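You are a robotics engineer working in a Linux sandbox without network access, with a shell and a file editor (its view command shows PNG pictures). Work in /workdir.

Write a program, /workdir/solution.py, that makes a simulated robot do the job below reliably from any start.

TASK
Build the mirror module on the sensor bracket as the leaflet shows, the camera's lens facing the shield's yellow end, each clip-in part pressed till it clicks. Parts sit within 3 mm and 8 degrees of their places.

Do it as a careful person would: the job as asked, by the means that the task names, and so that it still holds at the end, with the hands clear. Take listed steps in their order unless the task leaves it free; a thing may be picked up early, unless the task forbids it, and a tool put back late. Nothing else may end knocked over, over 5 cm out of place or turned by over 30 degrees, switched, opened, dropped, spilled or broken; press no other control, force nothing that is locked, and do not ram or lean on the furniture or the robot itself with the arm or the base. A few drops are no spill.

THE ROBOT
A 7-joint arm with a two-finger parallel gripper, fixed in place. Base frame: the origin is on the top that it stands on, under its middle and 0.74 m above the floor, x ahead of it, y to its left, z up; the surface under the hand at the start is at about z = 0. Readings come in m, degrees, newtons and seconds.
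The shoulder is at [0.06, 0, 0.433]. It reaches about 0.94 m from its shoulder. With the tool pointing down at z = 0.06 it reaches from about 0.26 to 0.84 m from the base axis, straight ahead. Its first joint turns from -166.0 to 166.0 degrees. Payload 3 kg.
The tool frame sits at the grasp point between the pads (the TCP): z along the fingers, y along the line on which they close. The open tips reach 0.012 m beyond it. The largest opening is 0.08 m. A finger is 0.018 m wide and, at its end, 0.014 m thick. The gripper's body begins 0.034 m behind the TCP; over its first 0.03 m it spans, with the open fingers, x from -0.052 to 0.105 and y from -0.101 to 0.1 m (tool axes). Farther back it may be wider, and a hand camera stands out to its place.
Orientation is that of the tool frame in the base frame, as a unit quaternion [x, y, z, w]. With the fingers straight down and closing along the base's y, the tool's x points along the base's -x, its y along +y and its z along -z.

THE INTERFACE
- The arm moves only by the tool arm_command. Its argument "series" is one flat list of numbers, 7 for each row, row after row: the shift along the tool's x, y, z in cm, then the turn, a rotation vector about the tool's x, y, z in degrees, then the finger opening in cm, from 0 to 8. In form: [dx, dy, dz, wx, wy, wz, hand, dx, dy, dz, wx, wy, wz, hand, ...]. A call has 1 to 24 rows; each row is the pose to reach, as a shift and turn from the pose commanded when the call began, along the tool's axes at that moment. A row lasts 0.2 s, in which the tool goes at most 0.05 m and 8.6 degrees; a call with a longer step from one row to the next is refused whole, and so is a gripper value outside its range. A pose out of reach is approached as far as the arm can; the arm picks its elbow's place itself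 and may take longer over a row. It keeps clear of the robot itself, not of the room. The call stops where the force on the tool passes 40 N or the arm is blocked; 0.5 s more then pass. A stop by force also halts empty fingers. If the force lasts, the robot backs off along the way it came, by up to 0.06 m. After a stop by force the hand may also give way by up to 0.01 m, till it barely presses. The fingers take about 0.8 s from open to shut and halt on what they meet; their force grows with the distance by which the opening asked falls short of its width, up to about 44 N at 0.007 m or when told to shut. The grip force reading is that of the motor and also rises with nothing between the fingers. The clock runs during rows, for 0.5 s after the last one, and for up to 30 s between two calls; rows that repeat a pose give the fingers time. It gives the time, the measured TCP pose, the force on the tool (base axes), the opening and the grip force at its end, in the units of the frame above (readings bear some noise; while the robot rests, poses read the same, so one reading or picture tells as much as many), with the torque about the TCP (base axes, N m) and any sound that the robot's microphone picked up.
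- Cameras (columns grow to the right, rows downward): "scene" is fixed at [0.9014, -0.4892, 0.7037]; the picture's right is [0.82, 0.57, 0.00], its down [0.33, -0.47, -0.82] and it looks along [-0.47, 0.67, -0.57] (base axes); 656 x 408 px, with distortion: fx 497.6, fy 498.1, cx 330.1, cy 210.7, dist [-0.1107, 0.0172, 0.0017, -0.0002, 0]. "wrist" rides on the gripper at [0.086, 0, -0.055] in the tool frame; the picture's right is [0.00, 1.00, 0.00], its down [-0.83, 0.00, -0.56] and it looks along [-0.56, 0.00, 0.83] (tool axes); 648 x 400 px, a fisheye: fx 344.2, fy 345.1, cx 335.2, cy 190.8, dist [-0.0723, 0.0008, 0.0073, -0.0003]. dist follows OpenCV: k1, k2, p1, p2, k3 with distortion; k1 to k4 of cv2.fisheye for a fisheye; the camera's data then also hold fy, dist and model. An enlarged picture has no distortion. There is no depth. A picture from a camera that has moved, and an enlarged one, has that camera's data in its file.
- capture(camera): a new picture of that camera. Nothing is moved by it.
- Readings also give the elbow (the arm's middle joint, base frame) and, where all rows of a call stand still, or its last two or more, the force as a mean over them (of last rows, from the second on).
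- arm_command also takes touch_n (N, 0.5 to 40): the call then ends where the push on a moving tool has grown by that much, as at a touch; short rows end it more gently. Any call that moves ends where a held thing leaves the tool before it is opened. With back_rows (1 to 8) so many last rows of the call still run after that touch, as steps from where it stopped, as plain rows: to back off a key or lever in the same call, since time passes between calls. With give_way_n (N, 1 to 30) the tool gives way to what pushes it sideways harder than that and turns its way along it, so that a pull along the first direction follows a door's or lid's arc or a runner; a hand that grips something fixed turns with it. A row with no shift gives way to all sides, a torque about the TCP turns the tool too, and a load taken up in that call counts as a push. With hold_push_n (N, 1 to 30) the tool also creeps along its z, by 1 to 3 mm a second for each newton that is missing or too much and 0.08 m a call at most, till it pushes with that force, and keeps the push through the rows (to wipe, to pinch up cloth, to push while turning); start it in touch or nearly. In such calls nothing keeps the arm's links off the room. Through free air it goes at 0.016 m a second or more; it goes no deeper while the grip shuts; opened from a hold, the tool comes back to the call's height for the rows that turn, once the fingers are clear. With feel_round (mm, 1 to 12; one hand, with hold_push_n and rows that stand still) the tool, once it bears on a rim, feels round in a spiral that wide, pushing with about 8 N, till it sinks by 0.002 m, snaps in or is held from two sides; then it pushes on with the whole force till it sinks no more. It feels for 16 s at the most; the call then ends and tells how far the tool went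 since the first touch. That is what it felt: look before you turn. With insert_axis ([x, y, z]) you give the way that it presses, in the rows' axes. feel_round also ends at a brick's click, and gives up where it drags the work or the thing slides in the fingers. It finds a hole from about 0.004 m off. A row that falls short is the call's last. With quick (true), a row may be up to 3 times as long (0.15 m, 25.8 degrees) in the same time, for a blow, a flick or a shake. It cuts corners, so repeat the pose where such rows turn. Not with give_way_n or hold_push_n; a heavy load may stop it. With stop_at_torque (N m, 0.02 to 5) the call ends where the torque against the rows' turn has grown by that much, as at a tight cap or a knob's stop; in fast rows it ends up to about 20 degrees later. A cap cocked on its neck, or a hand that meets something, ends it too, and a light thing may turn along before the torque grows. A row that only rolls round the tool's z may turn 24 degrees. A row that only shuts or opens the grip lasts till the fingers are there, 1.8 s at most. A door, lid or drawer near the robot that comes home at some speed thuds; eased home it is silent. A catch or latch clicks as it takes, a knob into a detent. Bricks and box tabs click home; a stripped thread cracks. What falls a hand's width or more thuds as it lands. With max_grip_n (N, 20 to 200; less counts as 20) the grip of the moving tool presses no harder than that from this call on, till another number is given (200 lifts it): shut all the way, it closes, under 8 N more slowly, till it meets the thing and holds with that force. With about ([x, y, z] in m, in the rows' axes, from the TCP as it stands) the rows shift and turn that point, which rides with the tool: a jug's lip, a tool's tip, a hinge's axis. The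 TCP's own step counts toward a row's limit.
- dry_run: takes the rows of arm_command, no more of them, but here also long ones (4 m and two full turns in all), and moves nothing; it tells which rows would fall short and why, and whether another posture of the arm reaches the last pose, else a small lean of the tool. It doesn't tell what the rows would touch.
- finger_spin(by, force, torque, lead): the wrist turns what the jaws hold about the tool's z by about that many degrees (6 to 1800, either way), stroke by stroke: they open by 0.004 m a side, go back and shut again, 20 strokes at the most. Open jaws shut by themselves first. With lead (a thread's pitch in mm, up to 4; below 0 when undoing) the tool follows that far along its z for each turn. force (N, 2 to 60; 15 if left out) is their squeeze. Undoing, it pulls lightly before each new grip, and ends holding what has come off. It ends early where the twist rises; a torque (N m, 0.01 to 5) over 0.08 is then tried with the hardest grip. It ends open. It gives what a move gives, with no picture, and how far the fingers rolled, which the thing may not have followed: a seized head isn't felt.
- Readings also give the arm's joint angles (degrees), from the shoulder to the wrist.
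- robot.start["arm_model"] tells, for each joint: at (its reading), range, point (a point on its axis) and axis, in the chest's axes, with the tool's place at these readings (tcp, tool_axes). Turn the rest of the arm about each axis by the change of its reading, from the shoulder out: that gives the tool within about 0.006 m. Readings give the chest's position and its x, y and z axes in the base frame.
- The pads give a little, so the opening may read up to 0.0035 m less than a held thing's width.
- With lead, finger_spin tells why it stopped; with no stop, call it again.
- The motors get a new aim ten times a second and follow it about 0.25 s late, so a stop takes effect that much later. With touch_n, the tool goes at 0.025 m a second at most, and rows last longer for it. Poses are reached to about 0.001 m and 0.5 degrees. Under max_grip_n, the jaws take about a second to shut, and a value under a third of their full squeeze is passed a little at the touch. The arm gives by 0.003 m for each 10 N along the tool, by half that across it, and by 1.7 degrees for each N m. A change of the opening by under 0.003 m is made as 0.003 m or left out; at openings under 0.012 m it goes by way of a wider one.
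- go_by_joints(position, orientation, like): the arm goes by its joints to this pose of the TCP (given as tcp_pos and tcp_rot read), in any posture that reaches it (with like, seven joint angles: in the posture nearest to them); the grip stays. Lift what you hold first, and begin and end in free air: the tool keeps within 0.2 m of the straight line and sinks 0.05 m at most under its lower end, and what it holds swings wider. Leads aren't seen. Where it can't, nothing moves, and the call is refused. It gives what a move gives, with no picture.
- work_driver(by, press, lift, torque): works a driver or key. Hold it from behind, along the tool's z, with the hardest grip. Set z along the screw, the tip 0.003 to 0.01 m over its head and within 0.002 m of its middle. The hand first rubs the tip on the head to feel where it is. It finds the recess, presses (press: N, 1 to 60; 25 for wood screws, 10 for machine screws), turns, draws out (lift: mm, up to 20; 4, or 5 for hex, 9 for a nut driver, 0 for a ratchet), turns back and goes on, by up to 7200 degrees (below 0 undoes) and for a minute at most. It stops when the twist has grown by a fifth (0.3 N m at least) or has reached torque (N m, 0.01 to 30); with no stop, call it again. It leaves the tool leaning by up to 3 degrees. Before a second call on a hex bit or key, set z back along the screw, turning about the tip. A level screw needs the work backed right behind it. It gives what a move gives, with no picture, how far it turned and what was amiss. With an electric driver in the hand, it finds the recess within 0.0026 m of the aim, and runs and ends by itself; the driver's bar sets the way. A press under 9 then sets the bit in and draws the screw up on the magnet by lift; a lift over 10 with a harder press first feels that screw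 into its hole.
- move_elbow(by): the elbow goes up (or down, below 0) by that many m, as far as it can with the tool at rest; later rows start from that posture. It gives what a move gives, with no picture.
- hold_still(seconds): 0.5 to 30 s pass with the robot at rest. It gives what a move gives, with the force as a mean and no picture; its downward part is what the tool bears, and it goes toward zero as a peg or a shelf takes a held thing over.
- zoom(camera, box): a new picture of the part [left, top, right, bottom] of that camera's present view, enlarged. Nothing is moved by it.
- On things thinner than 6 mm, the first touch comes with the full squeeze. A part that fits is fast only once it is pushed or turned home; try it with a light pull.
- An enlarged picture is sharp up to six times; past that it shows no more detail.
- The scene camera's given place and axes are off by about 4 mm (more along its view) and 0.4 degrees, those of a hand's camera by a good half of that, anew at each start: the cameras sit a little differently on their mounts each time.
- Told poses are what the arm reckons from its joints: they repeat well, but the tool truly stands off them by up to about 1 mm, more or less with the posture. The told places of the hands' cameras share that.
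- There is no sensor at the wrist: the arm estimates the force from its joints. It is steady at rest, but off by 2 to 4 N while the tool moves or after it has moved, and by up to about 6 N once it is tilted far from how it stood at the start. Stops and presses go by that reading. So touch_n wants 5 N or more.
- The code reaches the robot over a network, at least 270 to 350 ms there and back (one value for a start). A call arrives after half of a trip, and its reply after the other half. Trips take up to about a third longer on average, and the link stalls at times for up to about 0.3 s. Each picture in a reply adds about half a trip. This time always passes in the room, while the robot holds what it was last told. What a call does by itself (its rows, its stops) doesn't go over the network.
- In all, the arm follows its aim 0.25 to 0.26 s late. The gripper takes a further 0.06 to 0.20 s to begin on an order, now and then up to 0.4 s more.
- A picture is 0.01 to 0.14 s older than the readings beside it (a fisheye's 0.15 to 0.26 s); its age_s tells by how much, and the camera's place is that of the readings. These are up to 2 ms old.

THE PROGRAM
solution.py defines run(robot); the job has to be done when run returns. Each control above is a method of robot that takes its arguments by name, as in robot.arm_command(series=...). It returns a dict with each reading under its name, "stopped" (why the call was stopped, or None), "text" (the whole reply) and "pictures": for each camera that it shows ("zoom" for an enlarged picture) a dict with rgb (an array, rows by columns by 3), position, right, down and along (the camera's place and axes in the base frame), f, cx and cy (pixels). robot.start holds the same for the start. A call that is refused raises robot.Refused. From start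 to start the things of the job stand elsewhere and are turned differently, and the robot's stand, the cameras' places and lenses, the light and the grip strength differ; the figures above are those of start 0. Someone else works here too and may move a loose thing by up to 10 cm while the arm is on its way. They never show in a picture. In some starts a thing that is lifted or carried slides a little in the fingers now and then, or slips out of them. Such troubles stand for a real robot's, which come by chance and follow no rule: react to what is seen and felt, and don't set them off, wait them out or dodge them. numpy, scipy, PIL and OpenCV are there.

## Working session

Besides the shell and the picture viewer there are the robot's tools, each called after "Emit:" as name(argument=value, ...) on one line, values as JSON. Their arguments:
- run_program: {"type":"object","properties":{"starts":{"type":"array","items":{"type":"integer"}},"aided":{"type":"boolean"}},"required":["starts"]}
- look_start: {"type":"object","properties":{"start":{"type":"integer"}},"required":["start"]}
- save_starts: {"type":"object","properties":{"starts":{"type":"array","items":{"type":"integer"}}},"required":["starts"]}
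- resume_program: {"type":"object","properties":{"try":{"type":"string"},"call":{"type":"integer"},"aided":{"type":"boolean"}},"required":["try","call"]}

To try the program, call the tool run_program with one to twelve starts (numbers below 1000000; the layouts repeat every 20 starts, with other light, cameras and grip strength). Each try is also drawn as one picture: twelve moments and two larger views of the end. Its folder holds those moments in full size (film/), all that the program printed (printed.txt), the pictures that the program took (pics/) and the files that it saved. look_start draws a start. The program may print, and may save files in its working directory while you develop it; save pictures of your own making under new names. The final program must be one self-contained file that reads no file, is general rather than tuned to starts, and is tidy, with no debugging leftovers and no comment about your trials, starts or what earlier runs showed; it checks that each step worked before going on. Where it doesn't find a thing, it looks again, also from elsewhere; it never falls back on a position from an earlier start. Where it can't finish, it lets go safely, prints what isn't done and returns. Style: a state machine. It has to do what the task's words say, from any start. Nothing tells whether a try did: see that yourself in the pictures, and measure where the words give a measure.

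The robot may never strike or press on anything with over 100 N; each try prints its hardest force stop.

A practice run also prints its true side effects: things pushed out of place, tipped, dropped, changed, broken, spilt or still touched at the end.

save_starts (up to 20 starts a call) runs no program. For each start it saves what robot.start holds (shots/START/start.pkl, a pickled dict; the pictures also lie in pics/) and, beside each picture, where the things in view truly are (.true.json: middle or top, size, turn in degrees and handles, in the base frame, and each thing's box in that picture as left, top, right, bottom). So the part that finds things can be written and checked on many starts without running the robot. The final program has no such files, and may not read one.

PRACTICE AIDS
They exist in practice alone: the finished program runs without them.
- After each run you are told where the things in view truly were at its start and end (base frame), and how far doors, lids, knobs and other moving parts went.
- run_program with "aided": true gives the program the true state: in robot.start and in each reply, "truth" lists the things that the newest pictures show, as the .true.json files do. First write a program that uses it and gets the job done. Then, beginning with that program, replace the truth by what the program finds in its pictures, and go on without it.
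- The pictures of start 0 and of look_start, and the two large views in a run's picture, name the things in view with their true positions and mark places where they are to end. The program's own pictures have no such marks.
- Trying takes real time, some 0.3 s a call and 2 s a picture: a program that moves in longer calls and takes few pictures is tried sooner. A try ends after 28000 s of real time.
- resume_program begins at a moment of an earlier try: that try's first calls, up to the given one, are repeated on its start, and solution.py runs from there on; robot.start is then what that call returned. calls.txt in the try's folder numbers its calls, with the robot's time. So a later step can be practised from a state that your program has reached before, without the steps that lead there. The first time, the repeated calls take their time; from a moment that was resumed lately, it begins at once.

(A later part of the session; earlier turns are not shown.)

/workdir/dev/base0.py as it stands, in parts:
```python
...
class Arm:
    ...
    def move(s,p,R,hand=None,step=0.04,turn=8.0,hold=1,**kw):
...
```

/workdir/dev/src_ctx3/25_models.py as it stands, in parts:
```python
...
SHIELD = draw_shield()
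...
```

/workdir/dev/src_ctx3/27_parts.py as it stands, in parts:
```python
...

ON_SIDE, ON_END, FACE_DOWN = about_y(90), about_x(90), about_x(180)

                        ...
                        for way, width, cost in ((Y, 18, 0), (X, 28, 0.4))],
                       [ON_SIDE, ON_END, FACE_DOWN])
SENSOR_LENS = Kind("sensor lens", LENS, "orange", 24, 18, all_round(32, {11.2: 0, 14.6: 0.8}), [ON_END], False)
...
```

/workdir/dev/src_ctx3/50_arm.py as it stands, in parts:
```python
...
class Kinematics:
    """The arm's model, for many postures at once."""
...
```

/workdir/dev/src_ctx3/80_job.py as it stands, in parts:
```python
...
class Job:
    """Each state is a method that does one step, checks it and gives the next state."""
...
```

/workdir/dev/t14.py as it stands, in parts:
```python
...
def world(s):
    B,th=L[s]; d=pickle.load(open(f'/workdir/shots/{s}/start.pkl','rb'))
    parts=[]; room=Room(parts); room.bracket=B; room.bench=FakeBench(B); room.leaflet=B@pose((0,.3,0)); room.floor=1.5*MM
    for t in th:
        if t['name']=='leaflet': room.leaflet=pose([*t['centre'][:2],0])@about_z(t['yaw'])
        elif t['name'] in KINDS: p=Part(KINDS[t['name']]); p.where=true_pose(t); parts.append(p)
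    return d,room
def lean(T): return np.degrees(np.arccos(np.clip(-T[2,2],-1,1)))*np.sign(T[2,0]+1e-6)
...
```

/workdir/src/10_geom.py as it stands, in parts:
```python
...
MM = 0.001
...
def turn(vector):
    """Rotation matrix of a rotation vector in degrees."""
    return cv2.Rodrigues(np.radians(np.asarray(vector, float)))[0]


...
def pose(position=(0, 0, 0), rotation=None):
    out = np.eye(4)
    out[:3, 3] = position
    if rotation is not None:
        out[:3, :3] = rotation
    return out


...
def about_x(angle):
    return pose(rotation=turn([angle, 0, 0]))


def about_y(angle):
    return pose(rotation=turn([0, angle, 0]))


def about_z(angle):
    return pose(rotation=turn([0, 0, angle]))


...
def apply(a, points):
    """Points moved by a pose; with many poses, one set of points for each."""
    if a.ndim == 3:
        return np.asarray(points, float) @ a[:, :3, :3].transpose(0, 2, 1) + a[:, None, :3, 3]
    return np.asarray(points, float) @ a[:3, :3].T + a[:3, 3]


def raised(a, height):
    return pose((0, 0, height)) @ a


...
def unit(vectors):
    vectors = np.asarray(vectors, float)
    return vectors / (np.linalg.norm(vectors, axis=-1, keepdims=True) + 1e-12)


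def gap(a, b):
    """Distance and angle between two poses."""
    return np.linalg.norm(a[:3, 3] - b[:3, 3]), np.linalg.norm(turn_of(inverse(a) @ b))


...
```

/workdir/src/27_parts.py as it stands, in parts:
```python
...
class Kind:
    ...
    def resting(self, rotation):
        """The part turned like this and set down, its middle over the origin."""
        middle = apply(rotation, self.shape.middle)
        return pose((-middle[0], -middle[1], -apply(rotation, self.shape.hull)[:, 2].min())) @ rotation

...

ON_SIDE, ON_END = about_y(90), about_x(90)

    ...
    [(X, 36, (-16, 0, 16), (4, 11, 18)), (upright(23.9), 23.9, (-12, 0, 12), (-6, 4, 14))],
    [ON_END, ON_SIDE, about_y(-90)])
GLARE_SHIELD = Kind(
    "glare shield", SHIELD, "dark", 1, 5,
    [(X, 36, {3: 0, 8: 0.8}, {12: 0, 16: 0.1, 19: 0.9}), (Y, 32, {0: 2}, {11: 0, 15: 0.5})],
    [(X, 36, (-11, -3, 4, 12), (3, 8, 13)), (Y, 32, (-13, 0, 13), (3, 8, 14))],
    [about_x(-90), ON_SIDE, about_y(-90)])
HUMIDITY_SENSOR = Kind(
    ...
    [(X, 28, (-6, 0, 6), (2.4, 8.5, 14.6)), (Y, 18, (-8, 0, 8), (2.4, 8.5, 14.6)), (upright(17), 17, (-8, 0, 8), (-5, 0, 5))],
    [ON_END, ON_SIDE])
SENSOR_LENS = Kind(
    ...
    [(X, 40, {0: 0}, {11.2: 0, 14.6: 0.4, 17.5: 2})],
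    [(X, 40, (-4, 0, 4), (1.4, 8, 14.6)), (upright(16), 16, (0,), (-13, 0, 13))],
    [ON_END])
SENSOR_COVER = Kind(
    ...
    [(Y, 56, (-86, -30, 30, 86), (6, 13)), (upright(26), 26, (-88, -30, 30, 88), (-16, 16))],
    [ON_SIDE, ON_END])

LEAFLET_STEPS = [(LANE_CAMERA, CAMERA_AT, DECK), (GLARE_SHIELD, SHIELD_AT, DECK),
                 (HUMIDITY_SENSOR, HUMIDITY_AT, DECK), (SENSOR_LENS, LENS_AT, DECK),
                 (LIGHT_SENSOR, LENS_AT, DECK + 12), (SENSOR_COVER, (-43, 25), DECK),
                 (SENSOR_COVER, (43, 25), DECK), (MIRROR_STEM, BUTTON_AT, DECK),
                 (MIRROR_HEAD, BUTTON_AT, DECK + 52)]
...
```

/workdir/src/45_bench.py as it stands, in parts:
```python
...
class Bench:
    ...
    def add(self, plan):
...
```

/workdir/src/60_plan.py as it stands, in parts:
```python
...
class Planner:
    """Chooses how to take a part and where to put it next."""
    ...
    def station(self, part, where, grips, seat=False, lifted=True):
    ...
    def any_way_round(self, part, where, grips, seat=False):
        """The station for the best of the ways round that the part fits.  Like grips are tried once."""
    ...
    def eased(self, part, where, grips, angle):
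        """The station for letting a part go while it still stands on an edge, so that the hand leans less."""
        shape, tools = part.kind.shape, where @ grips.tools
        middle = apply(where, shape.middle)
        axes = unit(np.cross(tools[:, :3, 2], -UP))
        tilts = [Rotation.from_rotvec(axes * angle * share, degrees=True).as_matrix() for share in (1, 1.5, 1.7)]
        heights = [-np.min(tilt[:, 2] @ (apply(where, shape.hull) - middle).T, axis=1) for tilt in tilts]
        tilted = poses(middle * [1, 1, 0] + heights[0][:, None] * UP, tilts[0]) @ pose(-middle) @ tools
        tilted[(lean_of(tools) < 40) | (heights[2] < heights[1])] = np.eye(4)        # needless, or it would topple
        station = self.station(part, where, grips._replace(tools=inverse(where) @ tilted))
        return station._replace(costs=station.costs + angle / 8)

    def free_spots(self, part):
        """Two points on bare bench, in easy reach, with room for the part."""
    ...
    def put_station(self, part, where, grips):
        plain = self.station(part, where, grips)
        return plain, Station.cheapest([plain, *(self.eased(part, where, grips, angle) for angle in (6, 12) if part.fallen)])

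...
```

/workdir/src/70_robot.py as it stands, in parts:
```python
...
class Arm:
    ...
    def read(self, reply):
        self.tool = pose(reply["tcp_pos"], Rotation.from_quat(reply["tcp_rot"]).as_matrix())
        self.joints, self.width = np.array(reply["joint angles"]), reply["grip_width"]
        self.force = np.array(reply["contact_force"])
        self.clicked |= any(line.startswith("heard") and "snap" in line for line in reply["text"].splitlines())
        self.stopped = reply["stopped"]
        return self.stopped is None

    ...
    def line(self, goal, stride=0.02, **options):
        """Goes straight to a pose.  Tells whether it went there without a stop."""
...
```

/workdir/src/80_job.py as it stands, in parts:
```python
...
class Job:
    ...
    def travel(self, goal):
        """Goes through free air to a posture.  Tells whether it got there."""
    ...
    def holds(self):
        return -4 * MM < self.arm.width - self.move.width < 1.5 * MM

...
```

```bash
cd /workdir; cat dev/t22.py; echo ------; cat dev/t14.py; echo ------; cat dev/log.py; echo ------; cat dev/lib.py; echo ------; cat dev/build.sh dev/sum.sh dev/resume.sh; echo -----; cat dev/x3.py
```

```text
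# offline: plans from tumbled rests
exec(open('/workdir/dev/t14.py').read().split("if __name__")[0])
d,room=world(int(sys.argv[1])); P=Planner(Kinematics(d),room)
for step,(kind,at,z) in enumerate(LEAFLET_STEPS):
    p=[p for p in room.parts if p.kind is kind and not p.seated][0]; seat=room.bracket@pose((at[0]*MM,at[1]*MM,z*MM))
    for name,rot in (('down',about_x(162.6 if kind is GLARE_SHIELD else 180)),('side',about_y(90)),('-side',about_y(-90)),('end',about_x(90)),('-end',about_x(-90))):
        if step==6 or (name[0]=='-' and len(kind.turns)>1) or (kind.round and name=='side') or (kind is SENSOR_LENS and name=='down') or (kind is MIRROR_STEM and name!='down'): continue
        p.where=list(P.free_spots(p))[-1]@about_z(20)@kind.resting(rot); p.fallen=True; txt=f'{kind.name} {name}: '
        for _ in range(5):
            t=time.time(); m=P.next_move(p,seat)
            if m is None: txt+=f' FAIL {time.time()-t:.0f}s'; break
            txt+=f" [{m.cost:.1f} {lean(m.pick.tool):.0f}>{lean(m.put.tool):.0f} w{m.width*1000:.0f} tilt {180-lean_of(m.put.where):.0f} {time.time()-t:.0f}s]"
            if m.put.seat: break
            w=m.put.where; best=min((r@tn for r in kind.all_rests for tn in kind.turns),key=lambda r:-(r[2,:3]@w[2,:3]))
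            tr=w@inverse(best); p.where=pose(apply(w,kind.shape.middle)*[1,1,0])@about_z(yaw_of(tr))@best
            p.fallen=kind.at_rest(p.where) is None
        print(txt,flush=True)
    p.where=seat; p.seated=True; p.fallen=False
------
exec(open('/workdir/dev/lib.py').read())
import time
L=pickle.load(open('/workdir/dev/layouts.pk','rb'))
KINDS={k.name:k for k,_,_ in LEAFLET_STEPS}
def true_pose(t):
    k=KINDS[t['name']]; T=pose([*t['centre'][:2],0])@about_z(t['yaw'])
    return T@k.rests[1 if t['tilt']>80 else 0]
class FakeBench:
    def __init__(s,B): s.B=B
    def from_cartons(s,p): return np.full(len(p),1.)
    def bare_spots(s,r): return apply(s.B,[[x,y,0] for x in np.arange(-.55+r,.55-r,.02) for y in np.arange(-.35+r,.2,.02)])
def world(s):
    B,th=L[s]; d=pickle.load(open(f'/workdir/shots/{s}/start.pkl','rb'))
    parts=[]; room=Room(parts); room.bracket=B; room.bench=FakeBench(B); room.leaflet=B@pose((0,.3,0)); room.floor=1.5*MM
    for t in th:
        if t['name']=='leaflet': room.leaflet=pose([*t['centre'][:2],0])@about_z(t['yaw'])
        elif t['name'] in KINDS: p=Part(KINDS[t['name']]); p.where=true_pose(t); parts.append(p)
    return d,room
def lean(T): return np.degrees(np.arccos(np.clip(-T[2,2],-1,1)))*np.sign(T[2,0]+1e-6)
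if __name__=='__main__':
  for s in map(int,sys.argv[1:]):
    d,room=world(s); P=Planner(Kinematics(d),room); txt=f'{s}: '; t0=time.time()
    for kind,at,z in LEAFLET_STEPS:
        c=[p for p in room.parts if p.kind is kind and not p.seated]
        if not c: txt+=kind.name+' ? | '; continue
        p=c[0]; seat=room.bracket@pose((at[0]*MM,at[1]*MM,z*MM)); txt+=kind.name.split()[1][:4]
        for _ in range(6):
            t=time.time(); m=P.next_move(p,seat)
            if m is None:
                m=P.drag_move(p)
                if m is None: txt+=' FAIL'; break
                txt+=f" DRAG({m.cost:.1f} lean {lean(m.pick.tool):.0f} {(m.put.where-m.pick.where)[:2,3]*1000} {time.time()-t:.0f}s)"; p.where=m.put.where; continue
            G=inverse(m.pick.where)@m.pick.tool
            if m.cost>1.5: txt+=f" [{m.cost:.1f} {lean(m.pick.tool):.0f}>{lean(m.put.tool):.0f} w{m.width*1000:.0f} o{np.linalg.norm(apply(G,[0,0,PAD])[:2])*1000:.0f} {time.time()-t:.0f}s]"
            p.where=m.put.where
            if m.put.seat: break
        p.where=seat; p.seated=True; txt+=' | '
    print(txt,f'{time.time()-t0:.0f}s',flush=True)
------


import traceback as _tb, pickle as _pk, os as _os
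_log = open("log.txt", "w")
_read = Arm.read
def _read2(self, reply):
    self.t = reply["t"]
    for l in reply["text"].splitlines():
        if l.startswith(("out of", "stopped")) and "changed by as much" not in l or l.startswith("heard") and "snap" not in l:
            _log.write(f"      [{self.t:.0f}] {l[:170]}\n")
    return _read(self, reply)
Arm.read = _read2
def _say(self, text):
    _log.write(f"{self.arm.t:4.0f} {text}\n"); _log.flush()
Job.say = _say
np.set_printoptions(precision=2, suppress=True, linewidth=170)
class _Robot:
    def __init__(s, r): s.watch, s.seen = None, 0; s.r, s.n, s.start, s.Refused = r, 0, r.start, r.Refused
    def __getattr__(s, k):
        f = getattr(s.r, k)
        def g(**a):
            s.n += 1
            r = f(**a)
            for t in (r.get("truth") or []) if s.watch and r.get("pictures") else ():
                if t["name"] == s.watch: _log.write(f"      TRUE {t['name']} {t['centre']} yaw {t['yaw']} tilt {t['tilt']} z {t['foot_top_z']}\n"); s.seen += 1
            if s.seen: s.watch, s.seen = None, 0
            return r
        return g
_snaps = []
def _snap(job, tag, **more):
    b = job.room.bench
    _snaps.append(dict(tag=tag, call=job.robot.n, t=job.arm.t, step=job.step, bracket=job.room.bracket, leaflet=job.room.leaflet, floor=job.room.floor,
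        parts=[(p.where, p.seated) for p in job.parts], fallen=[p.fallen for p in job.parts], mount=job.eyes.mount, place=job.eyes.place, joints=job.arm.joints, opening=job.arm.opening,
        bench=b and (np.packbits(b.table), np.packbits(b.card), b.to_carton.astype(np.float16)), in_hand=job.in_hand, refused=list(job.planner.refused),
        part=job.part and job.parts.index(job.part), **more))
    _pk.dump(dict(start={k: v for k, v in job.robot.start.items() if k not in ("pictures", "truth")}, lens={k: v for k, v in job.robot.start["pictures"]["wrist"].items() if k != "rgb"}, snaps=_snaps), open("snaps.pk", "wb"))
_choose, _travel = Job.choose, Job.travel
def _choose2(self):
    _snap(self, "choose"); self.say(f"-- snap {len(_snaps) - 1} call {self.robot.n}")
    return _choose(self)
def _travel2(self, goal):
    ok = _travel(self, goal)
    if not ok: _snap(self, "travel", goal=goal); self.say(f"   NO ROUTE snap {len(_snaps) - 1}")
    return ok
Job.choose, Job.travel = _choose2, _travel2
_lost = Job.lost
def _lost2(self):
    _snap(self, "lost")
    self.say(f"  in B frame {apply(inverse(self.room.bracket), self.arm.tool[:3, 3])} from {gap(self.arm.tool, self.move.pick.tool)[0] if self.move.pick else -1:.3f} to {gap(self.arm.tool, self.move.put.tool)[0]:.3f} call {self.robot.n}")
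    return _lost(self)
Job.lost = _lost2
_examine = Job.examine
def _examine2(self, part, middle, radius):
    self.robot.watch, self.robot.seen = part.kind.name, 0; _snap(self, "examine", middle=middle, radius=radius, which=self.parts.index(part)); self.say(f"  -- examine snap {len(_snaps) - 1} call {self.robot.n}")
    return _examine(self, part, middle, radius)
Job.examine = _examine2
def _restore(job, s):
    job.step, job.room.bracket, job.room.leaflet, job.room.floor = s["step"], s["bracket"], s["leaflet"], s["floor"]
    for p, (w, seated) in zip(job.parts, s["parts"]): p.where, p.seated = w, seated
    job.eyes.mount, job.eyes.place, job.arm.opening, job.in_hand = s["mount"], s["place"], s["opening"], s["in_hand"]
    for p, f in zip(job.parts, s.get("fallen", ())): p.fallen = f
    job.planner.refused = list(s["refused"]); job.part = None if s["part"] is None else job.parts[s["part"]]
    if s["bench"]:
        b = job.room.bench = Bench(s["bracket"])
        b.table, b.card = (np.unpackbits(a)[:b.table.size].reshape(b.table.shape) > 0 for a in s["bench"][:2]); b.to_carton = s["bench"][2].astype(float)
RESUME = None
def run(robot):
    robot = _Robot(robot)
    if RESUME:
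        d = RESUME_DATA; robot.start = {**d["start"], **robot.start, "pictures": {"wrist": {**d["lens"], "rgb": np.zeros((400, 648, 3), np.uint8)}}}
    job = Job(robot)
    if RESUME:
        _restore(job, d["snap"]); robot.n = d["snap"]["call"]; job.find_bracket = job.choose
    try:
        job.run()
    except Exception:
        _log.write(_tb.format_exc()); print(_tb.format_exc().splitlines()[-1])
    print("step", job.step)
    _log.flush()
------
import glob, json, os, sys, pickle
for _f in sorted(glob.glob('/workdir/src/*.py')):
    exec(compile(open(_f).read(),_f,'exec'),globals())
np.set_printoptions(precision=3,suppress=True,linewidth=170)
def rundir(n): return glob.glob(f"/workdir/runs/{n:03d}_*" if isinstance(n,int) else "/workdir/runs/%03d_start%s"%(int(n.split(".")[0]),n.split(".")[1]))[0]
def load(f,mount=None):
    j=json.load(open(f[:-3]+'json')); j['rgb']=cv2.imread(f)[...,::-1]; v=View(j,mount); v.name=os.path.basename(f)[:-4]; return v
def views(n,kind='zoom',mount=None): return [load(f,mount) for f in sorted(glob.glob(f'{rundir(n)}/pics/*{kind}.png'))]
def draw(sights,values,scale=1,img=None,col=(0,0,255)):
    v=sights[0].view
    im=cv2.resize(v.rgb[...,::-1],None,fx=scale,fy=scale,interpolation=cv2.INTER_CUBIC) if img is None else img
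    for s in sights:
        uv=s.pixels(values,s.in_sight(values,5000))
        for u,w in (uv+0.5)*scale-0.5: cv2.circle(im,(int(u*16),int(w*16)),12,col,-1,cv2.LINE_AA,4)
    return im
def tile(ims,out,cols=2,scale=1):
    H=max(i.shape[0] for i in ims);W=max(i.shape[1] for i in ims)
    ims=[np.pad(i,((0,H-i.shape[0]),(0,W-i.shape[1]),(0,0))) for i in ims]
    while len(ims)%cols: ims.append(ims[0]*0)
    o=np.vstack([np.hstack(ims[i:i+cols]) for i in range(0,len(ims),cols)])
    cv2.imwrite('/workdir/pics/'+out,cv2.resize(o,None,fx=scale,fy=scale,interpolation=cv2.INTER_AREA))
def ortho(v,frame,z,x0,x1,y0,y1,res=0.25,grid=10):
    xs=np.arange(x0,x1,res);ys=np.arange(y1,y0,-res);X,Y=np.meshgrid(xs,ys)
    uv=v.project(apply(frame,np.c_[X.ravel(),Y.ravel(),np.full(X.size,z)]*MM)).reshape(*X.shape,2)
    im=cv2.remap(v.rgb[...,::-1].copy(),uv.astype(np.float32),None,cv2.INTER_LINEAR)
    if grid:
        for x in np.arange(np.ceil(x0/grid)*grid,x1,grid):
            cv2.putText(im,f'{x:.0f}',(int((x-x0)/res)-6,10),0,0.33,(0,0,255),1)
            for y in np.arange(np.ceil(y0/grid)*grid,y1,grid): cv2.circle(im,(int(round((x-x0)/res)),int(round((y1-y)/res))),1,(0,0,255),-1)
        for y in np.arange(np.ceil(y0/grid)*grid,y1,grid): cv2.putText(im,f'{y:.0f}',(0,int((y1-y)/res)+3),0,0.33,(0,0,255),1)
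    return im
class DimSight(Sight):
    """values = [... , dims deltas]; basis: d corners / d dim"""
    def __init__(s,view,shape,place,basis,n0,**k):
        super().__init__(view,shape,place,**k); s.basis=basis; s.n0=n0
    def pixels(s,values,index):
        c=s.shape.corners+np.tensordot(values[s.n0:s.n0+len(s.basis)],s.basis,1) if len(s.basis) else s.shape.corners
        e=s.shape.ends[index];f=s.shape.share[index]
        return s.view.pixels(apply(s.place(values),c[e[:,0]]*(1-f)+c[e[:,1]]*f))
def dimfit(build,dims,free,V,placer,vals,spread,widths,step=1.2,dspread=2,others=()):
    vals=np.array(vals,float);n0=len(vals)
    def corners(d):
        so,ma=build(d); return np.vstack([*so,*ma])*MM
    for w in widths:
        sh=Shape(*build(dims),step=step)
        basis=np.array([(corners({**dims,k:dims[k]+0.01})-corners(dims))/0.01 for k in free])
        S=[DimSight(v,sh,placer(v,i),basis,n0,others=others) for i,v in enumerate(V)]
        x,share=settle(S,np.r_[vals,np.zeros(len(free))],np.r_[spread,np.full(len(free),dspread)],(w,))
        vals=x[:n0]
        for k,d in zip(free,x[n0:]): dims[k]+=d
    sh=Shape(*build(dims),step=step)
    print('share %.2f'%share,vals[:12],{k:round(float(dims[k]),2) for k in free})
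    return vals,[Sight(v,sh,placer(v,i),others=others) for i,v in enumerate(V)]
def offline(n,k):
    """Job restored from snapshot k of run n, without a robot"""
    src=open('/workdir/dev/log.py').read(); exec(src[src.index('def _restore'):src.index('RESUME = None')],globals())
    d=pickle.load(open(rundir(n)+'/snaps.pk','rb'))
    class R: start={**d['start'],'pictures':{'wrist':{**d['lens'],'rgb':np.zeros((400,648,3),np.uint8)}}}
    job=Job(R); s=d['snaps'][k]; _restore(job,s); job.arm.joints=s['joints']; job.arm.tool=job.arm.model.forward(s['joints'][None])[0][0]; job.say=print
    return job,s
def pic_at(n,t,kind='zoom'):
    """file of the zoom whose time is nearest t"""
    fs=sorted(glob.glob(rundir(n)+'/pics/*zoom.png'),key=lambda f:int(os.path.basename(f).split('_')[0])); ts=[float(l.split()[1]) for l in open(rundir(n)+'/calls.txt') if l.split()[-1]=='zoom']
    return fs[int(np.argmin(np.abs(np.array(ts[:len(fs)])-t)))]
------
#!/bin/bash
# build.sh [extra file]: src/*.py (+ an experiment that redefines run) -> solution.py
cd /workdir && cat src/*.py $1 > solution.py && python3 -m py_compile solution.py && wc -l solution.py
#!/bin/bash
# sum.sh RUN: the notable lines of each log
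for d in /workdir/runs/$(printf %03d $1)_*; do echo "--- ${d##*_} $(tail -1 $d/printed.txt)"; grep -h "LOST\|B frame\|TRUE\|failed\|refused\|Stuck\|Error\|40 N\|out of reach\|heard\|w 0 lean" $d/log.txt | cut -c1-${2:-130} | head -${3:-12}; done
#!/bin/bash
# resume.sh RUN SNAP [extra.py]: builds solution.py that starts from a snapshot; prints the call to resume from
cd /workdir; python3 - $1 $2 > /tmp/res.py <<'P'
import sys,glob,pickle,base64,zlib
a=sys.argv[1].split('.'); d=pickle.load(open(glob.glob(f'/workdir/runs/{int(a[0]):03d}_'+('start'+a[1] if a[1:] else '*'))[0]+'/snaps.pk','rb')); d['snap']=d.pop('snaps')[int(sys.argv[2])]
print('import zlib,base64\nRESUME=True\nRESUME_DATA=_pk.loads(zlib.decompress(base64.b64decode(%r)))'%base64.b64encode(zlib.compress(pickle.dumps(d))))
print('call',d['snap']['call'],'t',d['snap']['t'],file=sys.stderr)
P
cat src/*.py dev/log.py /tmp/res.py $3 > solution.py
-----

# experiment: let each part fall over the bracket, take three views, go on with the next kind
_rng = np.random.default_rng()
SPOTS = {0: (-50, 60), 1: (45, -55), 2: (40, 40), 3: (-45, -60), 4: (-20, 0), 5: (60, 0), 6: None, 7: (0, -20), 8: (0, 0)}
def _carry(self):
    arm = self.arm
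    self.travel(self.move.put.joints)
    spot = apply(self.room.bracket, np.r_[np.array(SPOTS[self.step] or (0, 40)) + _rng.uniform(-12, 12, 2), 0] * MM)
    z = 0.105 + 0.04 * (self.step > 4)
    way = turn([0, 0, _rng.uniform(0, 360)])[:, 0]
    arm.line(raised(arm.tool, max(z - arm.tool[2, 3], 0) + 0.01))
    tilt = about_z(_rng.uniform(-25, 25))[:3, :3]
    start = pose(spot - 0.04 * way + z * UP, tilt @ arm.tool[:3, :3] @ turn([0, _rng.uniform(-15, 15), 0]))
    arm.line(start)
    arm.opening = 0.08
    arm.line(pose(0.08 * way) @ start, 0.02)
    self.in_hand = None
    self.room.floor = CARTON_HEIGHT
    middle = self.room.bracket[:3, 3]
    bearing = np.degrees(np.arctan2(middle[1], middle[0]))
    data = []
    self.robot.watch = self.part.kind.name
    for side in (0, 120, 240):
        if self.face(middle, 0.3, headings=bearing + 40 + side + np.arange(-30, 31, 10), slant=30):
            view = self.eyes.close(level(circle(0.14, middle[:2], facets=12), 0.02))
            data.append((dict(rgb=view.rgb, position=view.told[:3, 3], right=view.told[:3, 0], down=view.told[:3, 1], along=view.told[:3, 2], f=view.focal[0], cx=view.middle[0], cy=view.middle[1]), arm.tool, arm.width))
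    _snap(self, "hunt")
    _pk.dump(dict(snap=len(_snaps) - 1, views=data), open(f"hunt{self.step}.pk", "wb"))
    self.room.floor = 1.5 * MM
    self.part.seated, self.part.where = True, pose((0, 0, -1))
    self.step += 1 + (self.step == 5)
    return self.choose
Job.carry = _carry
```

```bash
cd /workdir; export OMP_NUM_THREADS=1; (time python3 dev/t22.py 3) > /tmp/a.txt 2>&1 & (time python3 dev/t14.py 1 3 5 7 9 11) > /tmp/b.txt 2>&1; wait; cat /tmp/a.txt /tmp/b.txt
```

```text
lane camera down:  [13.8 -30>54 w36 tilt 96 8s] [6.4 48>-30 w36 tilt 12 2s] [0.6 0>0 w36 tilt 0 0s]
lane camera side:  [8.2 -30>48 w50 tilt 12 7s] [0.6 0>0 w36 tilt 0 0s]
lane camera -side:  [12.8 0>0 w24 tilt 90 7s] [8.2 -30>48 w50 tilt 12 7s] [0.6 0>0 w36 tilt 0 0s]
lane camera end:  [6.1 48>-30 w36 tilt 12 2s] [0.6 0>0 w36 tilt 0 0s]
lane camera -end:  [6.2 48>-30 w36 tilt 12 2s] [0.6 0>0 w36 tilt 0 0s]
glare shield down:  FAIL 11s
glare shield side:  [11.5 0>0 w32 tilt 90 5s] [7.4 48>-30 w32 tilt 12 5s] [0.7 0>0 w36 tilt 0 0s]
glare shield -side:  [11.5 0>0 w32 tilt 90 5s] [7.4 48>-30 w32 tilt 12 6s] [0.7 0>0 w36 tilt 0 0s]
glare shield end:  [6.6 -24>54 w36 tilt 12 2s] [0.7 0>0 w36 tilt 0 0s]
glare shield -end:  [12.1 -12>-12 w36 tilt 90 6s] [8.4 48>-30 w36 tilt 12 6s] [0.7 0>0 w36 tilt 0 0s]
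humidity sensor down:  [21.8 48>-30 w18 tilt 102 5s] [13.3 12>12 w18 tilt 90 5s] [9.6 -30>48 w18 tilt 12 5s] [1.2 0>0 w28 tilt 0 0s]
humidity sensor side:  [7.1 -30>48 w18 tilt 12 5s] [1.2 0>0 w28 tilt 0 0s]
humidity sensor end:  [9.7 -24>54 w28 tilt 12 5s] [0.9 0>0 w18 tilt 0 0s]
sensor lens end:  [11.4 -18>-18 w32 tilt 90 3s] [7.6 48>-30 w32 tilt 12 3s] [1.0 0>0 w32 tilt 0 0s]
light sensor down:  [14.4 -30>48 w40 tilt 102 5s] [6.3 48>-30 w40 tilt 12 3s] [0.6 0>0 w40 tilt 0 1s]
light sensor end:  [9.0 50>-30 w40 tilt 12 5s] [0.6 0>0 w40 tilt 0 1s]
sensor cover down:  [10.6 -30>60 w56 tilt 90 10s] [5.0 -48>42 w56 tilt 0 5s] [0.0 0>0 w56 tilt 0 1s]
sensor cover side:  [12.2 -48>42 w36 tilt 90 10s] [5.2 54>-36 w56 tilt 0 5s] [0.0 0>0 w56 tilt 0 1s]
sensor cover end:  [5.0 -48>42 w56 tilt 0 5s] [0.0 0>0 w56 tilt 0 1s]
mirror stem down:  [11.9 -24>51 w18 tilt 105 6s] [5.8 -33>60 w18 tilt 0 1s] [0.0 0>0 w18 tilt 0 0s]
mirror head down:  [13.2 36>-54 w56 tilt 90 7s] [5.5 48>-36 w56 tilt 6 3s] [0.3 0>0 w56 tilt 0 0s]
mirror head side:  [6.4 42>-36 w56 tilt 12 3s] [0.3 0>0 w56 tilt 0 0s]
mirror head end:  [12.9 -30>60 w26 tilt 90 7s] [5.5 48>-36 w56 tilt 6 3s] [0.3 0>0 w56 tilt 0 0s]

real	3m17.023s
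user	3m14.633s
sys	0m2.076s
1: came [2.7 12>12 w36 o0 0s] | shie | sens | lens | sens | cove | cove [3.7 24>24 w56 o15 3s] | stem [9.2 -3>-3 w18 o4 3s] [5.8 51>-42 w18 o4 2s] | head |  10s
3: came | shie | sens [4.4 24>24 w28 o0 1s] | lens | sens | cove [2.1 24>24 w56 o0 0s] | cove | stem [9.2 3>3 w18 o4 2s] [5.8 -33>60 w18 o4 1s] | head |  7s
5: came | shie [2.4 -6>-6 w36 o3 0s] | sens | lens | sens | cove [4.0 12>12 w56 o35 2s] | cove | stem [5.8 -33>60 w18 o4 1s] | head |  5s
7: came [1.9 12>12 w36 o0 0s] | shie | sens | lens | sens | cove [3.2 24>24 w56 o0 2s] | cove | stem [5.8 -33>60 w18 o4 1s] | head |  6s
9: came | shie | sens | lens | sens [1.7 12>12 w40 o0 1s] | cove DRAG(1.4 lean 32 [50.    86.603] 1s) | cove | stem [9.2 3>3 w18 o4 2s] [5.8 -33>60 w18 o4 1s] | head |  7s
11: came | shie [4.2 24>24 w36 o3 1s] | sens | lens | sens | cove | cove [6.5 -24>-24 w56 o52 2s] | stem [5.8 -33>60 w18 o4 1s] | head [4.9 -24>-24 w56 o30 1s] |  8s

real	0m42.972s
user	0m42.393s
sys	0m0.346s
```

```bash
cd /workdir; ls runs; grep -h "== mirror stem" runs/015_*/log.txt runs/016_*/log.txt | head -40; for d in runs/015_* runs/016_*; do echo $d $(grep -c LOST $d/log.txt); done
```

```text
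002_start0
003_start0
004_start0
005_start0
006_start0
007_start0
008_start0
009_start0
010_start5
011_start0
012_start0
013_start0
014_start0
014_start17
015_start1
015_start2
015_start3
015_start4
016_start10
016_start11
016_start12
016_start5
016_start6
016_start7
016_start8
016_start9
017_start3
017_start8
 406 == mirror stem: cost 6.4 w 18 lean 33 > 60 seat False
 445 == mirror stem: cost 0.1 w 18 lean 0 > 0 seat True
 352 == mirror stem: cost 11.9 w 18 lean 3 > 3 seat False
 387 == mirror stem: cost 5.8 w 18 lean 33 > 60 seat False
 418 == mirror stem: cost 0.0 w 18 lean 0 > 0 seat True
 385 == mirror stem: cost 13.7 w 61 lean 7 > 7 seat False
 426 == mirror stem: cost 5.8 w 18 lean 51 > 42 seat False
 459 == mirror stem: cost 0.0 w 18 lean 0 > 0 seat True
 456 == mirror stem: cost 15.2 w 61 lean 30 > 30 seat False
 491 == mirror stem: cost 5.8 w 18 lean 33 > 60 seat False
 525 == mirror stem: cost 0.0 w 18 lean 0 > 0 seat True
 423 == mirror stem: cost 5.8 w 18 lean 33 > 60 seat False
 437 == mirror stem: cost 5.8 w 18 lean 33 > 60 seat False
 471 == mirror stem: cost 0.0 w 18 lean 0 > 0 seat True
 414 == mirror stem: cost 5.9 w 18 lean 33 > 60 seat False
 452 == mirror stem: cost 0.0 w 18 lean 0 > 0 seat True
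 426 == mirror stem: cost 6.2 w 18 lean 27 > 66 seat False
 462 == mirror stem: cost 0.0 w 18 lean 0 > 0 seat True
 466 == mirror stem: cost 0.0 w 18 lean 0 > 0 seat True
runs/015_start1 1
runs/015_start2 0
runs/015_start3 0
runs/015_start4 1
runs/016_start10 0
runs/016_start11 1
runs/016_start12 0
runs/016_start5 0
runs/016_start6 0
runs/016_start7 1
runs/016_start8 0
runs/016_start9 1
```

```bash
cd /workdir; export OMP_NUM_THREADS=1
python3 - <<'P'
import re
p='src/27_parts.py'; s=open(p).read()
s=s.replace("    [about_x(-90), ON_SIDE, about_y(-90)])","    [ON_END, about_x(-90), ON_SIDE, about_y(-90)])")
open(p,'w').write(s)
p='src/60_plan.py'; s=open(p).read()
s=s.replace("for angle in (6, 12) if part.fallen","for angle in (12, 24) if part.fallen")
s=s.replace("station.costs + angle / 8","station.costs + angle / 10")
open(p,'w').write(s)
p='src/20_shape.py'; s=open(p).read()
if not s.endswith("\n\n\n"): print(repr(s[-60:]))
p='src/25_models.py'; s=open(p).read(); print(repr(s[:40]))
if s.startswith("\ndef"): s="\n"+s; open(p,'w').write(s)
P
(time python3 dev/t22.py 3) > /tmp/a.txt 2>&1 & (time python3 dev/t22.py 9) > /tmp/b.txt 2>&1; wait; cat /tmp/a.txt /tmp/b.txt
```

```text
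'lat, boxed[close]), flat) - radii[near])\n        return out\n'
'\ndef rounded(width, length, height, radi'
lane camera down:  [13.6 -30>48 w36 tilt 102 11s] [6.2 48>-30 w36 tilt 12 3s] [0.6 0>0 w36 tilt 0 0s]
lane camera side:  [8.0 -30>48 w50 tilt 12 10s] [0.6 0>0 w36 tilt 0 0s]
lane camera -side:  [8.9 -12>54 w50 tilt 24 10s] [0.6 0>0 w36 tilt 0 0s]
lane camera end:  [6.0 48>-30 w36 tilt 12 3s] [0.6 0>0 w36 tilt 0 0s]
lane camera -end:  [6.0 48>-30 w36 tilt 12 3s] [0.6 0>0 w36 tilt 0 0s]
glare shield down:  [13.3 -19>54 w36 tilt 90 10s] [6.4 48>-30 w36 tilt 12 3s] [0.7 0>0 w36 tilt 0 0s]
glare shield side:  [11.3 0>0 w32 tilt 90 9s] [7.2 36>-30 w32 tilt 24 9s] [0.7 0>0 w36 tilt 0 0s]
glare shield -side:  [8.6 -12>54 w32 tilt 24 9s] [0.7 0>0 w36 tilt 0 0s]
glare shield end:  [6.4 -24>42 w36 tilt 24 3s] [0.7 0>0 w36 tilt 0 0s]
glare shield -end:  [8.7 -18>48 w36 tilt 24 9s] [0.7 0>0 w36 tilt 0 0s]
humidity sensor down:  [19.3 48>-30 w18 tilt 102 7s] [11.0 12>12 w18 tilt 90 6s] [7.3 -18>48 w18 tilt 24 7s] [1.2 0>0 w28 tilt 0 0s]
humidity sensor side:  [7.0 -30>48 w18 tilt 12 3s] [1.2 0>0 w28 tilt 0 0s]
humidity sensor end:  [9.2 -24>42 w28 tilt 24 7s] [0.9 0>0 w18 tilt 0 0s]
sensor lens end:  [9.6 30>-36 w32 tilt 24 4s] [1.0 0>0 w32 tilt 0 0s]
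light sensor down:  [14.1 -30>48 w40 tilt 102 5s] [6.1 36>-30 w40 tilt 24 3s] [0.6 0>0 w40 tilt 0 1s]
light sensor end:  [8.5 39>-30 w40 tilt 24 5s] [0.6 0>0 w40 tilt 0 1s]
sensor cover down:  [10.6 -30>60 w56 tilt 90 12s] [5.0 -48>42 w56 tilt 0 6s] [0.0 0>0 w56 tilt 0 1s]
sensor cover side:  [12.2 -48>42 w36 tilt 90 12s] [5.2 54>-36 w56 tilt 0 6s] [0.0 0>0 w56 tilt 0 1s]
sensor cover end:  [5.0 -48>42 w56 tilt 0 7s] [0.0 0>0 w56 tilt 0 1s]
mirror stem down:  [11.4 -18>45 w18 tilt 117 7s] [5.8 -33>60 w18 tilt 0 1s] [0.0 0>0 w18 tilt 0 0s]
mirror head down:  [13.2 36>-54 w56 tilt 90 10s] [5.5 48>-30 w56 tilt 12 5s] [0.3 0>0 w56 tilt 0 0s]
mirror head side:  [6.3 42>-36 w56 tilt 12 5s] [0.3 0>0 w56 tilt 0 0s]
mirror head end:  [12.9 -30>60 w26 tilt 90 10s] [5.5 48>-30 w56 tilt 12 5s] [0.3 0>0 w56 tilt 0 0s]

real	3m51.197s
user	3m42.347s
sys	0m7.086s
lane camera down:  FAIL 21s
lane camera side:  [12.6 0>0 w24 tilt 90 11s] [8.0 -30>48 w50 tilt 12 12s] [0.6 0>0 w36 tilt 0 0s]
lane camera -side:  [12.6 0>0 w24 tilt 90 12s] [8.0 -30>48 w50 tilt 12 12s] [0.6 0>0 w36 tilt 0 0s]
lane camera end:  [9.0 0>0 w36 tilt 90 12s] [6.0 -30>48 w36 tilt 12 4s] [0.6 0>0 w36 tilt 0 0s]
lane camera -end:  [6.2 30>-36 w36 tilt 24 4s] [0.6 0>0 w36 tilt 0 0s]
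glare shield down:  [13.1 -19>54 w36 tilt 90 11s] [6.2 -30>48 w36 tilt 12 3s] [0.7 0>0 w36 tilt 0 0s]
glare shield side:  [11.3 0>0 w32 tilt 90 11s] [7.2 36>-30 w32 tilt 24 11s] [0.7 0>0 w36 tilt 0 0s]
glare shield -side:  [7.9 -12>54 w32 tilt 24 11s] [0.7 0>0 w36 tilt 0 0s]
glare shield end:  [6.4 -24>42 w36 tilt 24 3s] [0.7 0>0 w36 tilt 0 0s]
glare shield -end:  [8.4 -18>48 w36 tilt 24 11s] [0.7 0>0 w36 tilt 0 0s]
humidity sensor down:  [16.9 42>-24 w28 tilt 114 7s] [8.9 42>-24 w28 tilt 24 7s] [0.9 0>0 w18 tilt 0 0s]
humidity sensor side:  [9.9 0>0 w18 tilt 90 7s] [6.6 -30>48 w18 tilt 12 3s] [0.9 0>0 w18 tilt 0 0s]
humidity sensor end:  [8.8 42>-24 w28 tilt 24 7s] [0.9 0>0 w18 tilt 0 0s]
sensor lens end:  [6.7 36>-30 w32 tilt 24 3s] [1.0 0>0 w32 tilt 0 0s]
light sensor down:  [13.8 48>-30 w40 tilt 102 6s] [6.2 36>-30 w40 tilt 24 3s] [0.6 0>0 w40 tilt 0 1s]
light sensor end:  [6.2 -24>42 w40 tilt 24 4s] [0.6 0>0 w40 tilt 0 1s]
sensor cover down:  [10.6 -30>60 w56 tilt 90 11s] [5.1 -48>42 w56 tilt 0 6s] [0.0 0>0 w56 tilt 0 1s]
sensor cover side:  [12.0 -42>48 w36 tilt 90 11s] [5.0 -48>42 w56 tilt 0 6s] [0.0 0>0 w56 tilt 0 1s]
sensor cover end:  [5.0 -48>42 w56 tilt 0 6s] [0.0 0>0 w56 tilt 0 1s]
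mirror stem down:  [11.4 -18>45 w18 tilt 117 7s] [5.8 51>-42 w18 tilt 0 1s] [0.0 0>0 w18 tilt 0 0s]
mirror head down:  [13.2 -30>60 w56 tilt 90 11s] [5.5 48>-30 w56 tilt 12 5s] [0.3 0>0 w56 tilt 0 0s]
mirror head side:  [8.1 -30>36 w56 tilt 24 11s] [0.3 0>0 w56 tilt 0 0s]
mirror head end:  [12.9 -30>60 w26 tilt 90 10s] [5.5 48>-30 w56 tilt 12 5s] [0.3 0>0 w56 tilt 0 0s]

real	4m54.371s
user	4m48.451s
sys	0m3.980s
```

```bash
cd /workdir; export OMP_NUM_THREADS=1; cat > dev/t23.py <<'P'
exec(open('/workdir/dev/t14.py').read().split("if __name__")[0])
d,room=world(9); P=Planner(Kinematics(d),room)
kind,at,z=LEAFLET_STEPS[0]
p=[p for p in room.parts if p.kind is kind][0]; seat=room.bracket@pose((at[0]*MM,at[1]*MM,z*MM))
p.where=list(P.free_spots(p))[-1]@about_z(20)@kind.resting(about_x(180)); p.fallen=True
g=kind.all_grips
print(len(g.tools), p.where[:3,3], room.bracket[:3,3])
pick=P.any_way_round(p,p.where,g); ok=np.isfinite(pick.costs); print('pick',ok.sum(), sorted({int(round(lean(t))) for t in pick.tools[ok]}))
for spot in P.free_spots(p):
    print('spot',spot[:3,3], [ (q.kind.name, round(gap(q.where,spot)[0],2)) for q in room.parts if gap(q.where,spot)[0]<.25])
    for rest in [kind.resting(about_x(180))]+kind.all_rests:
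        for yaw in range(0,360,45):
            st=P.station(p,spot@about_z(yaw)@rest,g); ok=np.isfinite(st.costs); L=[lean(t) for t in st.tools[ok&(g.widths>.03)&(g.widths<.04)]]
            print((int(min(L)),int(max(L))) if L else None,end=' ')
        print()
P
python3 dev/t23.py
```

```text
3360 [0.147 0.465 0.024] [0.449 0.262 0.   ]
pick 63 [-30, -24, -18, -12, -6, 0, 6, 12, 18, 24, 30]
spot [0.546 0.021 0.   ] [('humidity sensor', np.float64(0.15)), ('mirror stem', np.float64(0.25))]
(-36, 54) (-36, 54) (-35, 53) (-36, 54) (-36, 54) (-36, 54) (-36, 54) (-36, 54) 
(-36, 54) (-36, 54) (-36, 54) (-36, 54) (-36, 54) (-36, 54) (-36, 54) (-36, 54) 
(-41, 66) (-41, 66) (-41, 59) (-41, 66) (-41, 66) (-41, 66) (-41, 66) (-41, 66) 
None None None None None None None None 
None None None None None None None None 
spot [0.151 0.465 0.   ] [('glare shield', np.float64(0.19)), ('lane camera', np.float64(0.02)), ('sensor cover', np.float64(0.14))]
(-30, 30) (-24, 30) (-17, 24) (-35, 53) (-29, 29) (-24, 29) (-18, 18) (-36, 54) 
(-30, 30) (-23, 30) (-18, 18) (-36, 54) (-29, 29) (-24, 29) (-18, 23) (-30, 54) 
(-30, 54) (-23, 30) (-18, 23) (-41, 66) (-30, 53) (-23, 30) (-18, 23) (-41, 66) 
None None None None None None None None 
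None None None None None None None None 
```

```bash
cd /workdir; export OMP_NUM_THREADS=1
python3 - <<'P'
p='src/27_parts.py'; s=open(p).read()
s=s.replace("ON_SIDE, ON_END = about_y(90), about_x(90)","ON_SIDE, ON_END, FACE_DOWN = about_y(90), about_x(90), about_x(180)")
s=s.replace("    [ON_END, ON_SIDE, about_y(-90)])","    [ON_END, FACE_DOWN, ON_SIDE, about_y(-90)])")
s=s.replace("    [ON_END, about_x(-90), ON_SIDE, about_y(-90)])","    [ON_END, about_x(-90), about_x(162.6), ON_SIDE, about_y(-90)])")
s=s.replace("    [ON_END, ON_SIDE])","    [ON_END, ON_SIDE, FACE_DOWN])")
s=s.replace("(-13, 0, 13))],\n    [ON_END])","(-13, 0, 13))],\n    [ON_END, FACE_DOWN])")
s=s.replace("    [ON_SIDE, ON_END])","    [ON_SIDE, ON_END, FACE_DOWN])")
open(p,'w').write(s)
P
grep -n "ON_END" src/27_parts.py
python3 - <<'P'
exec(open('/workdir/dev/lib.py').read())
r=GLARE_SHIELD.resting(about_x(162.6)); h=apply(r,SHIELD.hull); print(h[np.argsort(h[:,2])[:10]]*1000)
P
cat > dev/x4.py <<'P'


# experiment: parts are let fall once on their first carry; the job has to recover by itself
_rng = np.random.default_rng()
_dropped, _carry = set(), Job.carry
def _carry2(self):
    arm = self.arm
    if self.step in _dropped or self.step not in DROP or self.move.pick is None:
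        return _carry(self)
    _dropped.add(self.step)
    far = _rng.uniform(*DROP_WHERE)
    begin = arm.tool[:3, 3].copy()
    self.travel(self.move.put.joints)
    if not self.holds():
        return self.lost
    end = arm.tool[:3, 3].copy()
    way = unit((end - begin) * [1, 1, 0])
    spot = end - way * min(far, np.linalg.norm((end - begin)[:2]))
    spot[2] = max(end[2], _rng.uniform(0.11, 0.16))
    arm.line(raised(arm.tool, spot[2] - end[2]))
    start = pose(spot - 0.06 * way, arm.tool[:3, :3] @ turn([0, _rng.uniform(-12, 12), 0]))
    arm.line(start)
    arm.opening = 0.08
    arm.line(pose(0.08 * way) @ start, 0.02)
    self.say(f"  FORCED drop {far:.2f}")
    return self.lost
Job.carry = _carry2
P
cat > /tmp/cfg.py <<'P'
DROP, DROP_WHERE = range(9), (0.0, 0.25)
P
dev/build.sh dev/log.py
```

```text
97:ON_SIDE, ON_END, FACE_DOWN = about_y(90), about_x(90), about_x(180)
103:    [ON_END, FACE_DOWN, ON_SIDE, about_y(-90)])
108:    [ON_END, about_x(-90), about_x(162.6), ON_SIDE, about_y(-90)])
113:    [ON_END, ON_SIDE, FACE_DOWN])
118:    [ON_END], clicks=False)
123:    [ON_END, FACE_DOWN])
128:    [ON_END, ON_SIDE, FACE_DOWN])
140:    [ON_SIDE, ON_END, FACE_DOWN])
[[ 15.     14.447   0.   ]
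 [-15.     14.447   0.   ]
 [ 16.    -13.996   1.368]
 [-16.    -13.996   1.368]
 [ 18.025  15.146   2.147]
 [-18.025  15.146   2.147]
 [-18.025 -18.433   2.174]
 [ 18.025 -18.433   2.174]
 [-18.025  18.433  12.636]
 [ 18.025  18.433  12.636]]
2287 solution.py
```

Emit:
run_program(starts=[1,7,9,11], aided=true)

```text
start 1: the program ran to its end; ended at 630 s after 321 calls; force stops 0; side effects: none; picture: runs/018_start1/film.png
truly, at the start (base frame, m): sensor lens middle [0.6, -0.231, 0.006], turned -44.0 degrees; glare shield middle [0.467, -0.325, 0.011], turned -113.0 degrees; lane camera middle [0.284, -0.095, 0.011], turned 2.0 degrees; light sensor middle [0.655, -0.406, 0.008], turned 114.0 degrees; humidity sensor middle [0.524, -0.407, 0.009], turned 56.0 degrees; sensor cover middle [0.329, 0.034, 0.018], turned -43.0 degrees; sensor cover middle [0.211, 0.177, 0.018], turned -124.0 degrees; mirror stem middle [0.669, -0.202, 0.012], turned -114.0 degrees; mirror head middle [0.627, -0.515, 0.013], turned 133.0 degrees; leaflet middle [0.732, 0.016, 0.133], turned -36.0 degrees
truly, at the end (base frame, m): sensor cover middle [0.554, -0.129, 0.04], turned -45.0 degrees; sensor cover middle [0.493, -0.069, 0.04], turned -45.0 degrees; mirror stem middle [0.455, -0.168, 0.053], turned -45.0 degrees; mirror head middle [0.455, -0.168, 0.088], turned -45.0 degrees; leaflet middle [0.732, 0.016, 0.133], turned -36.0 degrees
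The mirror module is built.
step 9

start 7: the program ran to its end; ended at 497 s after 265 calls; force stops 0; side effects: none; picture: runs/018_start7/film.png
truly, at the start (base frame, m): sensor lens middle [0.709, 0.075, 0.006], turned 124.0 degrees; glare shield middle [0.229, 0.304, 0.011], turned 71.0 degrees; lane camera middle [0.425, 0.094, 0.011], turned 145.0 degrees; light sensor middle [0.572, 0.233, 0.008], turned 56.0 degrees; humidity sensor middle [0.463, 0.003, 0.009], turned -1.0 degrees; sensor cover middle [0.273, 0.052, 0.018], turned 10.0 degrees; sensor cover middle [0.066, 0.322, 0.018], turned 31.0 degrees; mirror stem middle [0.642, 0.146, 0.012], turned 81.0 degrees; mirror head middle [0.722, 0.263, 0.013], turned 25.0 degrees; leaflet middle [0.503, 0.563, 0.133], turned -11.0 degrees
truly, at the end (base frame, m): sensor cover middle [0.397, 0.3, 0.04], turned 0.0 degrees; sensor cover middle [0.483, 0.3, 0.04], turned 0.0 degrees; mirror stem middle [0.44, 0.203, 0.053], turned 0.0 degrees; mirror head middle [0.44, 0.203, 0.087], turned 0.0 degrees; leaflet middle [0.503, 0.563, 0.133], turned -11.0 degrees
The mirror module is built.
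step 9

start 9: the program ran to its end; ended at 518 s after 279 calls; force stops 0; side effects: none; picture: runs/018_start9/film.png
truly, at the start (base frame, m): sensor lens middle [0.618, 0.268, 0.006], turned 50.0 degrees; glare shield middle [0.26, 0.305, 0.011], turned 84.0 degrees; lane camera middle [0.283, 0.211, 0.011], turned 25.0 degrees; light sensor middle [0.82, 0.262, 0.008], turned -7.0 degrees; humidity sensor middle [0.648, 0.133, 0.009], turned 89.0 degrees; sensor cover middle [0.167, 0.214, 0.018], turned -4.0 degrees; sensor cover middle [0.055, 0.361, 0.018], turned 79.0 degrees; mirror stem middle [0.776, 0.167, 0.012], turned 152.0 degrees; mirror head middle [0.783, 0.346, 0.013], turned -180.0 degrees
truly, at the end (base frame, m): sensor cover middle [0.397, 0.3, 0.04], turned 0.0 degrees; sensor cover middle [0.483, 0.3, 0.04], turned 0.0 degrees; mirror stem middle [0.44, 0.203, 0.053], turned 0.0 degrees; mirror head middle [0.441, 0.203, 0.088], turned 0.0 degrees; leaflet middle [0.462, 0.509, 0.133], turned -6.0 degrees
The mirror module is built.
step 9

start 11: the program ran to its end; ended at 709 s after 371 calls; force stops 0; side effects: none; picture: runs/018_start11/film.png
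truly, at the start (base frame, m): sensor lens middle [0.605, 0.143, 0.006], turned 42.0 degrees; glare shield middle [0.297, 0.07, 0.011], turned 16.0 degrees; lane camera middle [0.367, 0.105, 0.011], turned 104.0 degrees; light sensor middle [0.442, 0.074, 0.008], turned 116.0 degrees; humidity sensor middle [0.691, -0.005, 0.009], turned -77.0 degrees; sensor cover middle [0.244, 0.26, 0.018], turned 149.0 degrees; sensor cover middle [0.066, 0.28, 0.018], turned -67.0 degrees; mirror stem middle [0.597, 0.245, 0.012], turned 18.0 degrees; mirror head middle [0.813, 0.357, 0.013], turned 72.0 degrees
truly, at the end (base frame, m): sensor cover middle [0.483, 0.3, 0.04], turned 180.0 degrees; sensor cover middle [0.397, 0.3, 0.04], turned 0.0 degrees; mirror stem middle [0.44, 0.203, 0.054], turned 0.0 degrees; mirror head middle [0.44, 0.203, 0.088], turned 0.0 degrees; leaflet middle [0.453, 0.539, 0.133], turned -11.0 degrees
The mirror module is built.
step 9
```

```bash
cd /workdir; python3 - <<'P'
exec(open('/workdir/dev/lib.py').read())
for a in (159.8,165.4):
    r=GLARE_SHIELD.resting(about_x(a)); h=apply(r,SHIELD.hull); print(a,(h[np.argsort(h[:,2])[:6],2]*1000))
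P
dev/sum.sh 18 170 14
```

```text
159.8 [0.    0.    2.11  2.11  2.756 2.756]
165.4 [0.    0.    0.023 0.023 0.588 0.588]
--- start1 step 9
 479   in B frame [ 0.1  -0.19  0.09] from 0.261 to 0.075 call 245
 479   LOST at [ 0.45 -0.32  0.09] the held thing left the tool; the commanded pose is now the measured one
      TRUE mirror stem [0.444, -0.327, 0.012] yaw 72.0 tilt 93 z [-0.002, 0.026]
--- start11 step 9
  85   in B frame [-0.04 -0.    0.07] from 0.175 to 0.022 call 40
  85   LOST at [0.4  0.27 0.07] stopped in row 4: the held thing left the tool; the commanded pose is now the measured one
      TRUE lane camera [0.381, 0.267, 0.04] yaw 5.0 tilt 0 z [0.029, 0.051]
      TRUE lane camera [0.381, 0.267, 0.04] yaw 5.0 tilt 0 z [0.029, 0.051]
 354   grasp failed None (np.float64(0.0008271320180290697), np.float64(0.363731591102242))
      [643] heard: pop
      TRUE mirror head [0.448, 0.203, 0.093] yaw 180.0 tilt 34 z [0.023, 0.163]
--- start7 step 9
      TRUE sensor lens [0.546, 0.059, 0.006] yaw -64.0 tilt 0 z [0.0, 0.012]
--- start9 step 9
 261   in B frame [-0.27  0.04  0.14] from 0.129 to 0.504 call 144
 261   LOST at [0.17 0.32 0.14] the held thing left the tool; the commanded pose is now the measured one
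      TRUE sensor cover [0.174, 0.298, 0.018] yaw 4.0 tilt 0 z [0.0, 0.036]
      TRUE sensor cover [0.055, 0.361, 0.018] yaw 79.0 tilt 0 z [0.0, 0.036]
      TRUE sensor cover [0.174, 0.298, 0.018] yaw 4.0 tilt 0 z [0.0, 0.036]
      TRUE sensor cover [0.055, 0.361, 0.018] yaw 79.0 tilt 0 z [0.0, 0.036]
```

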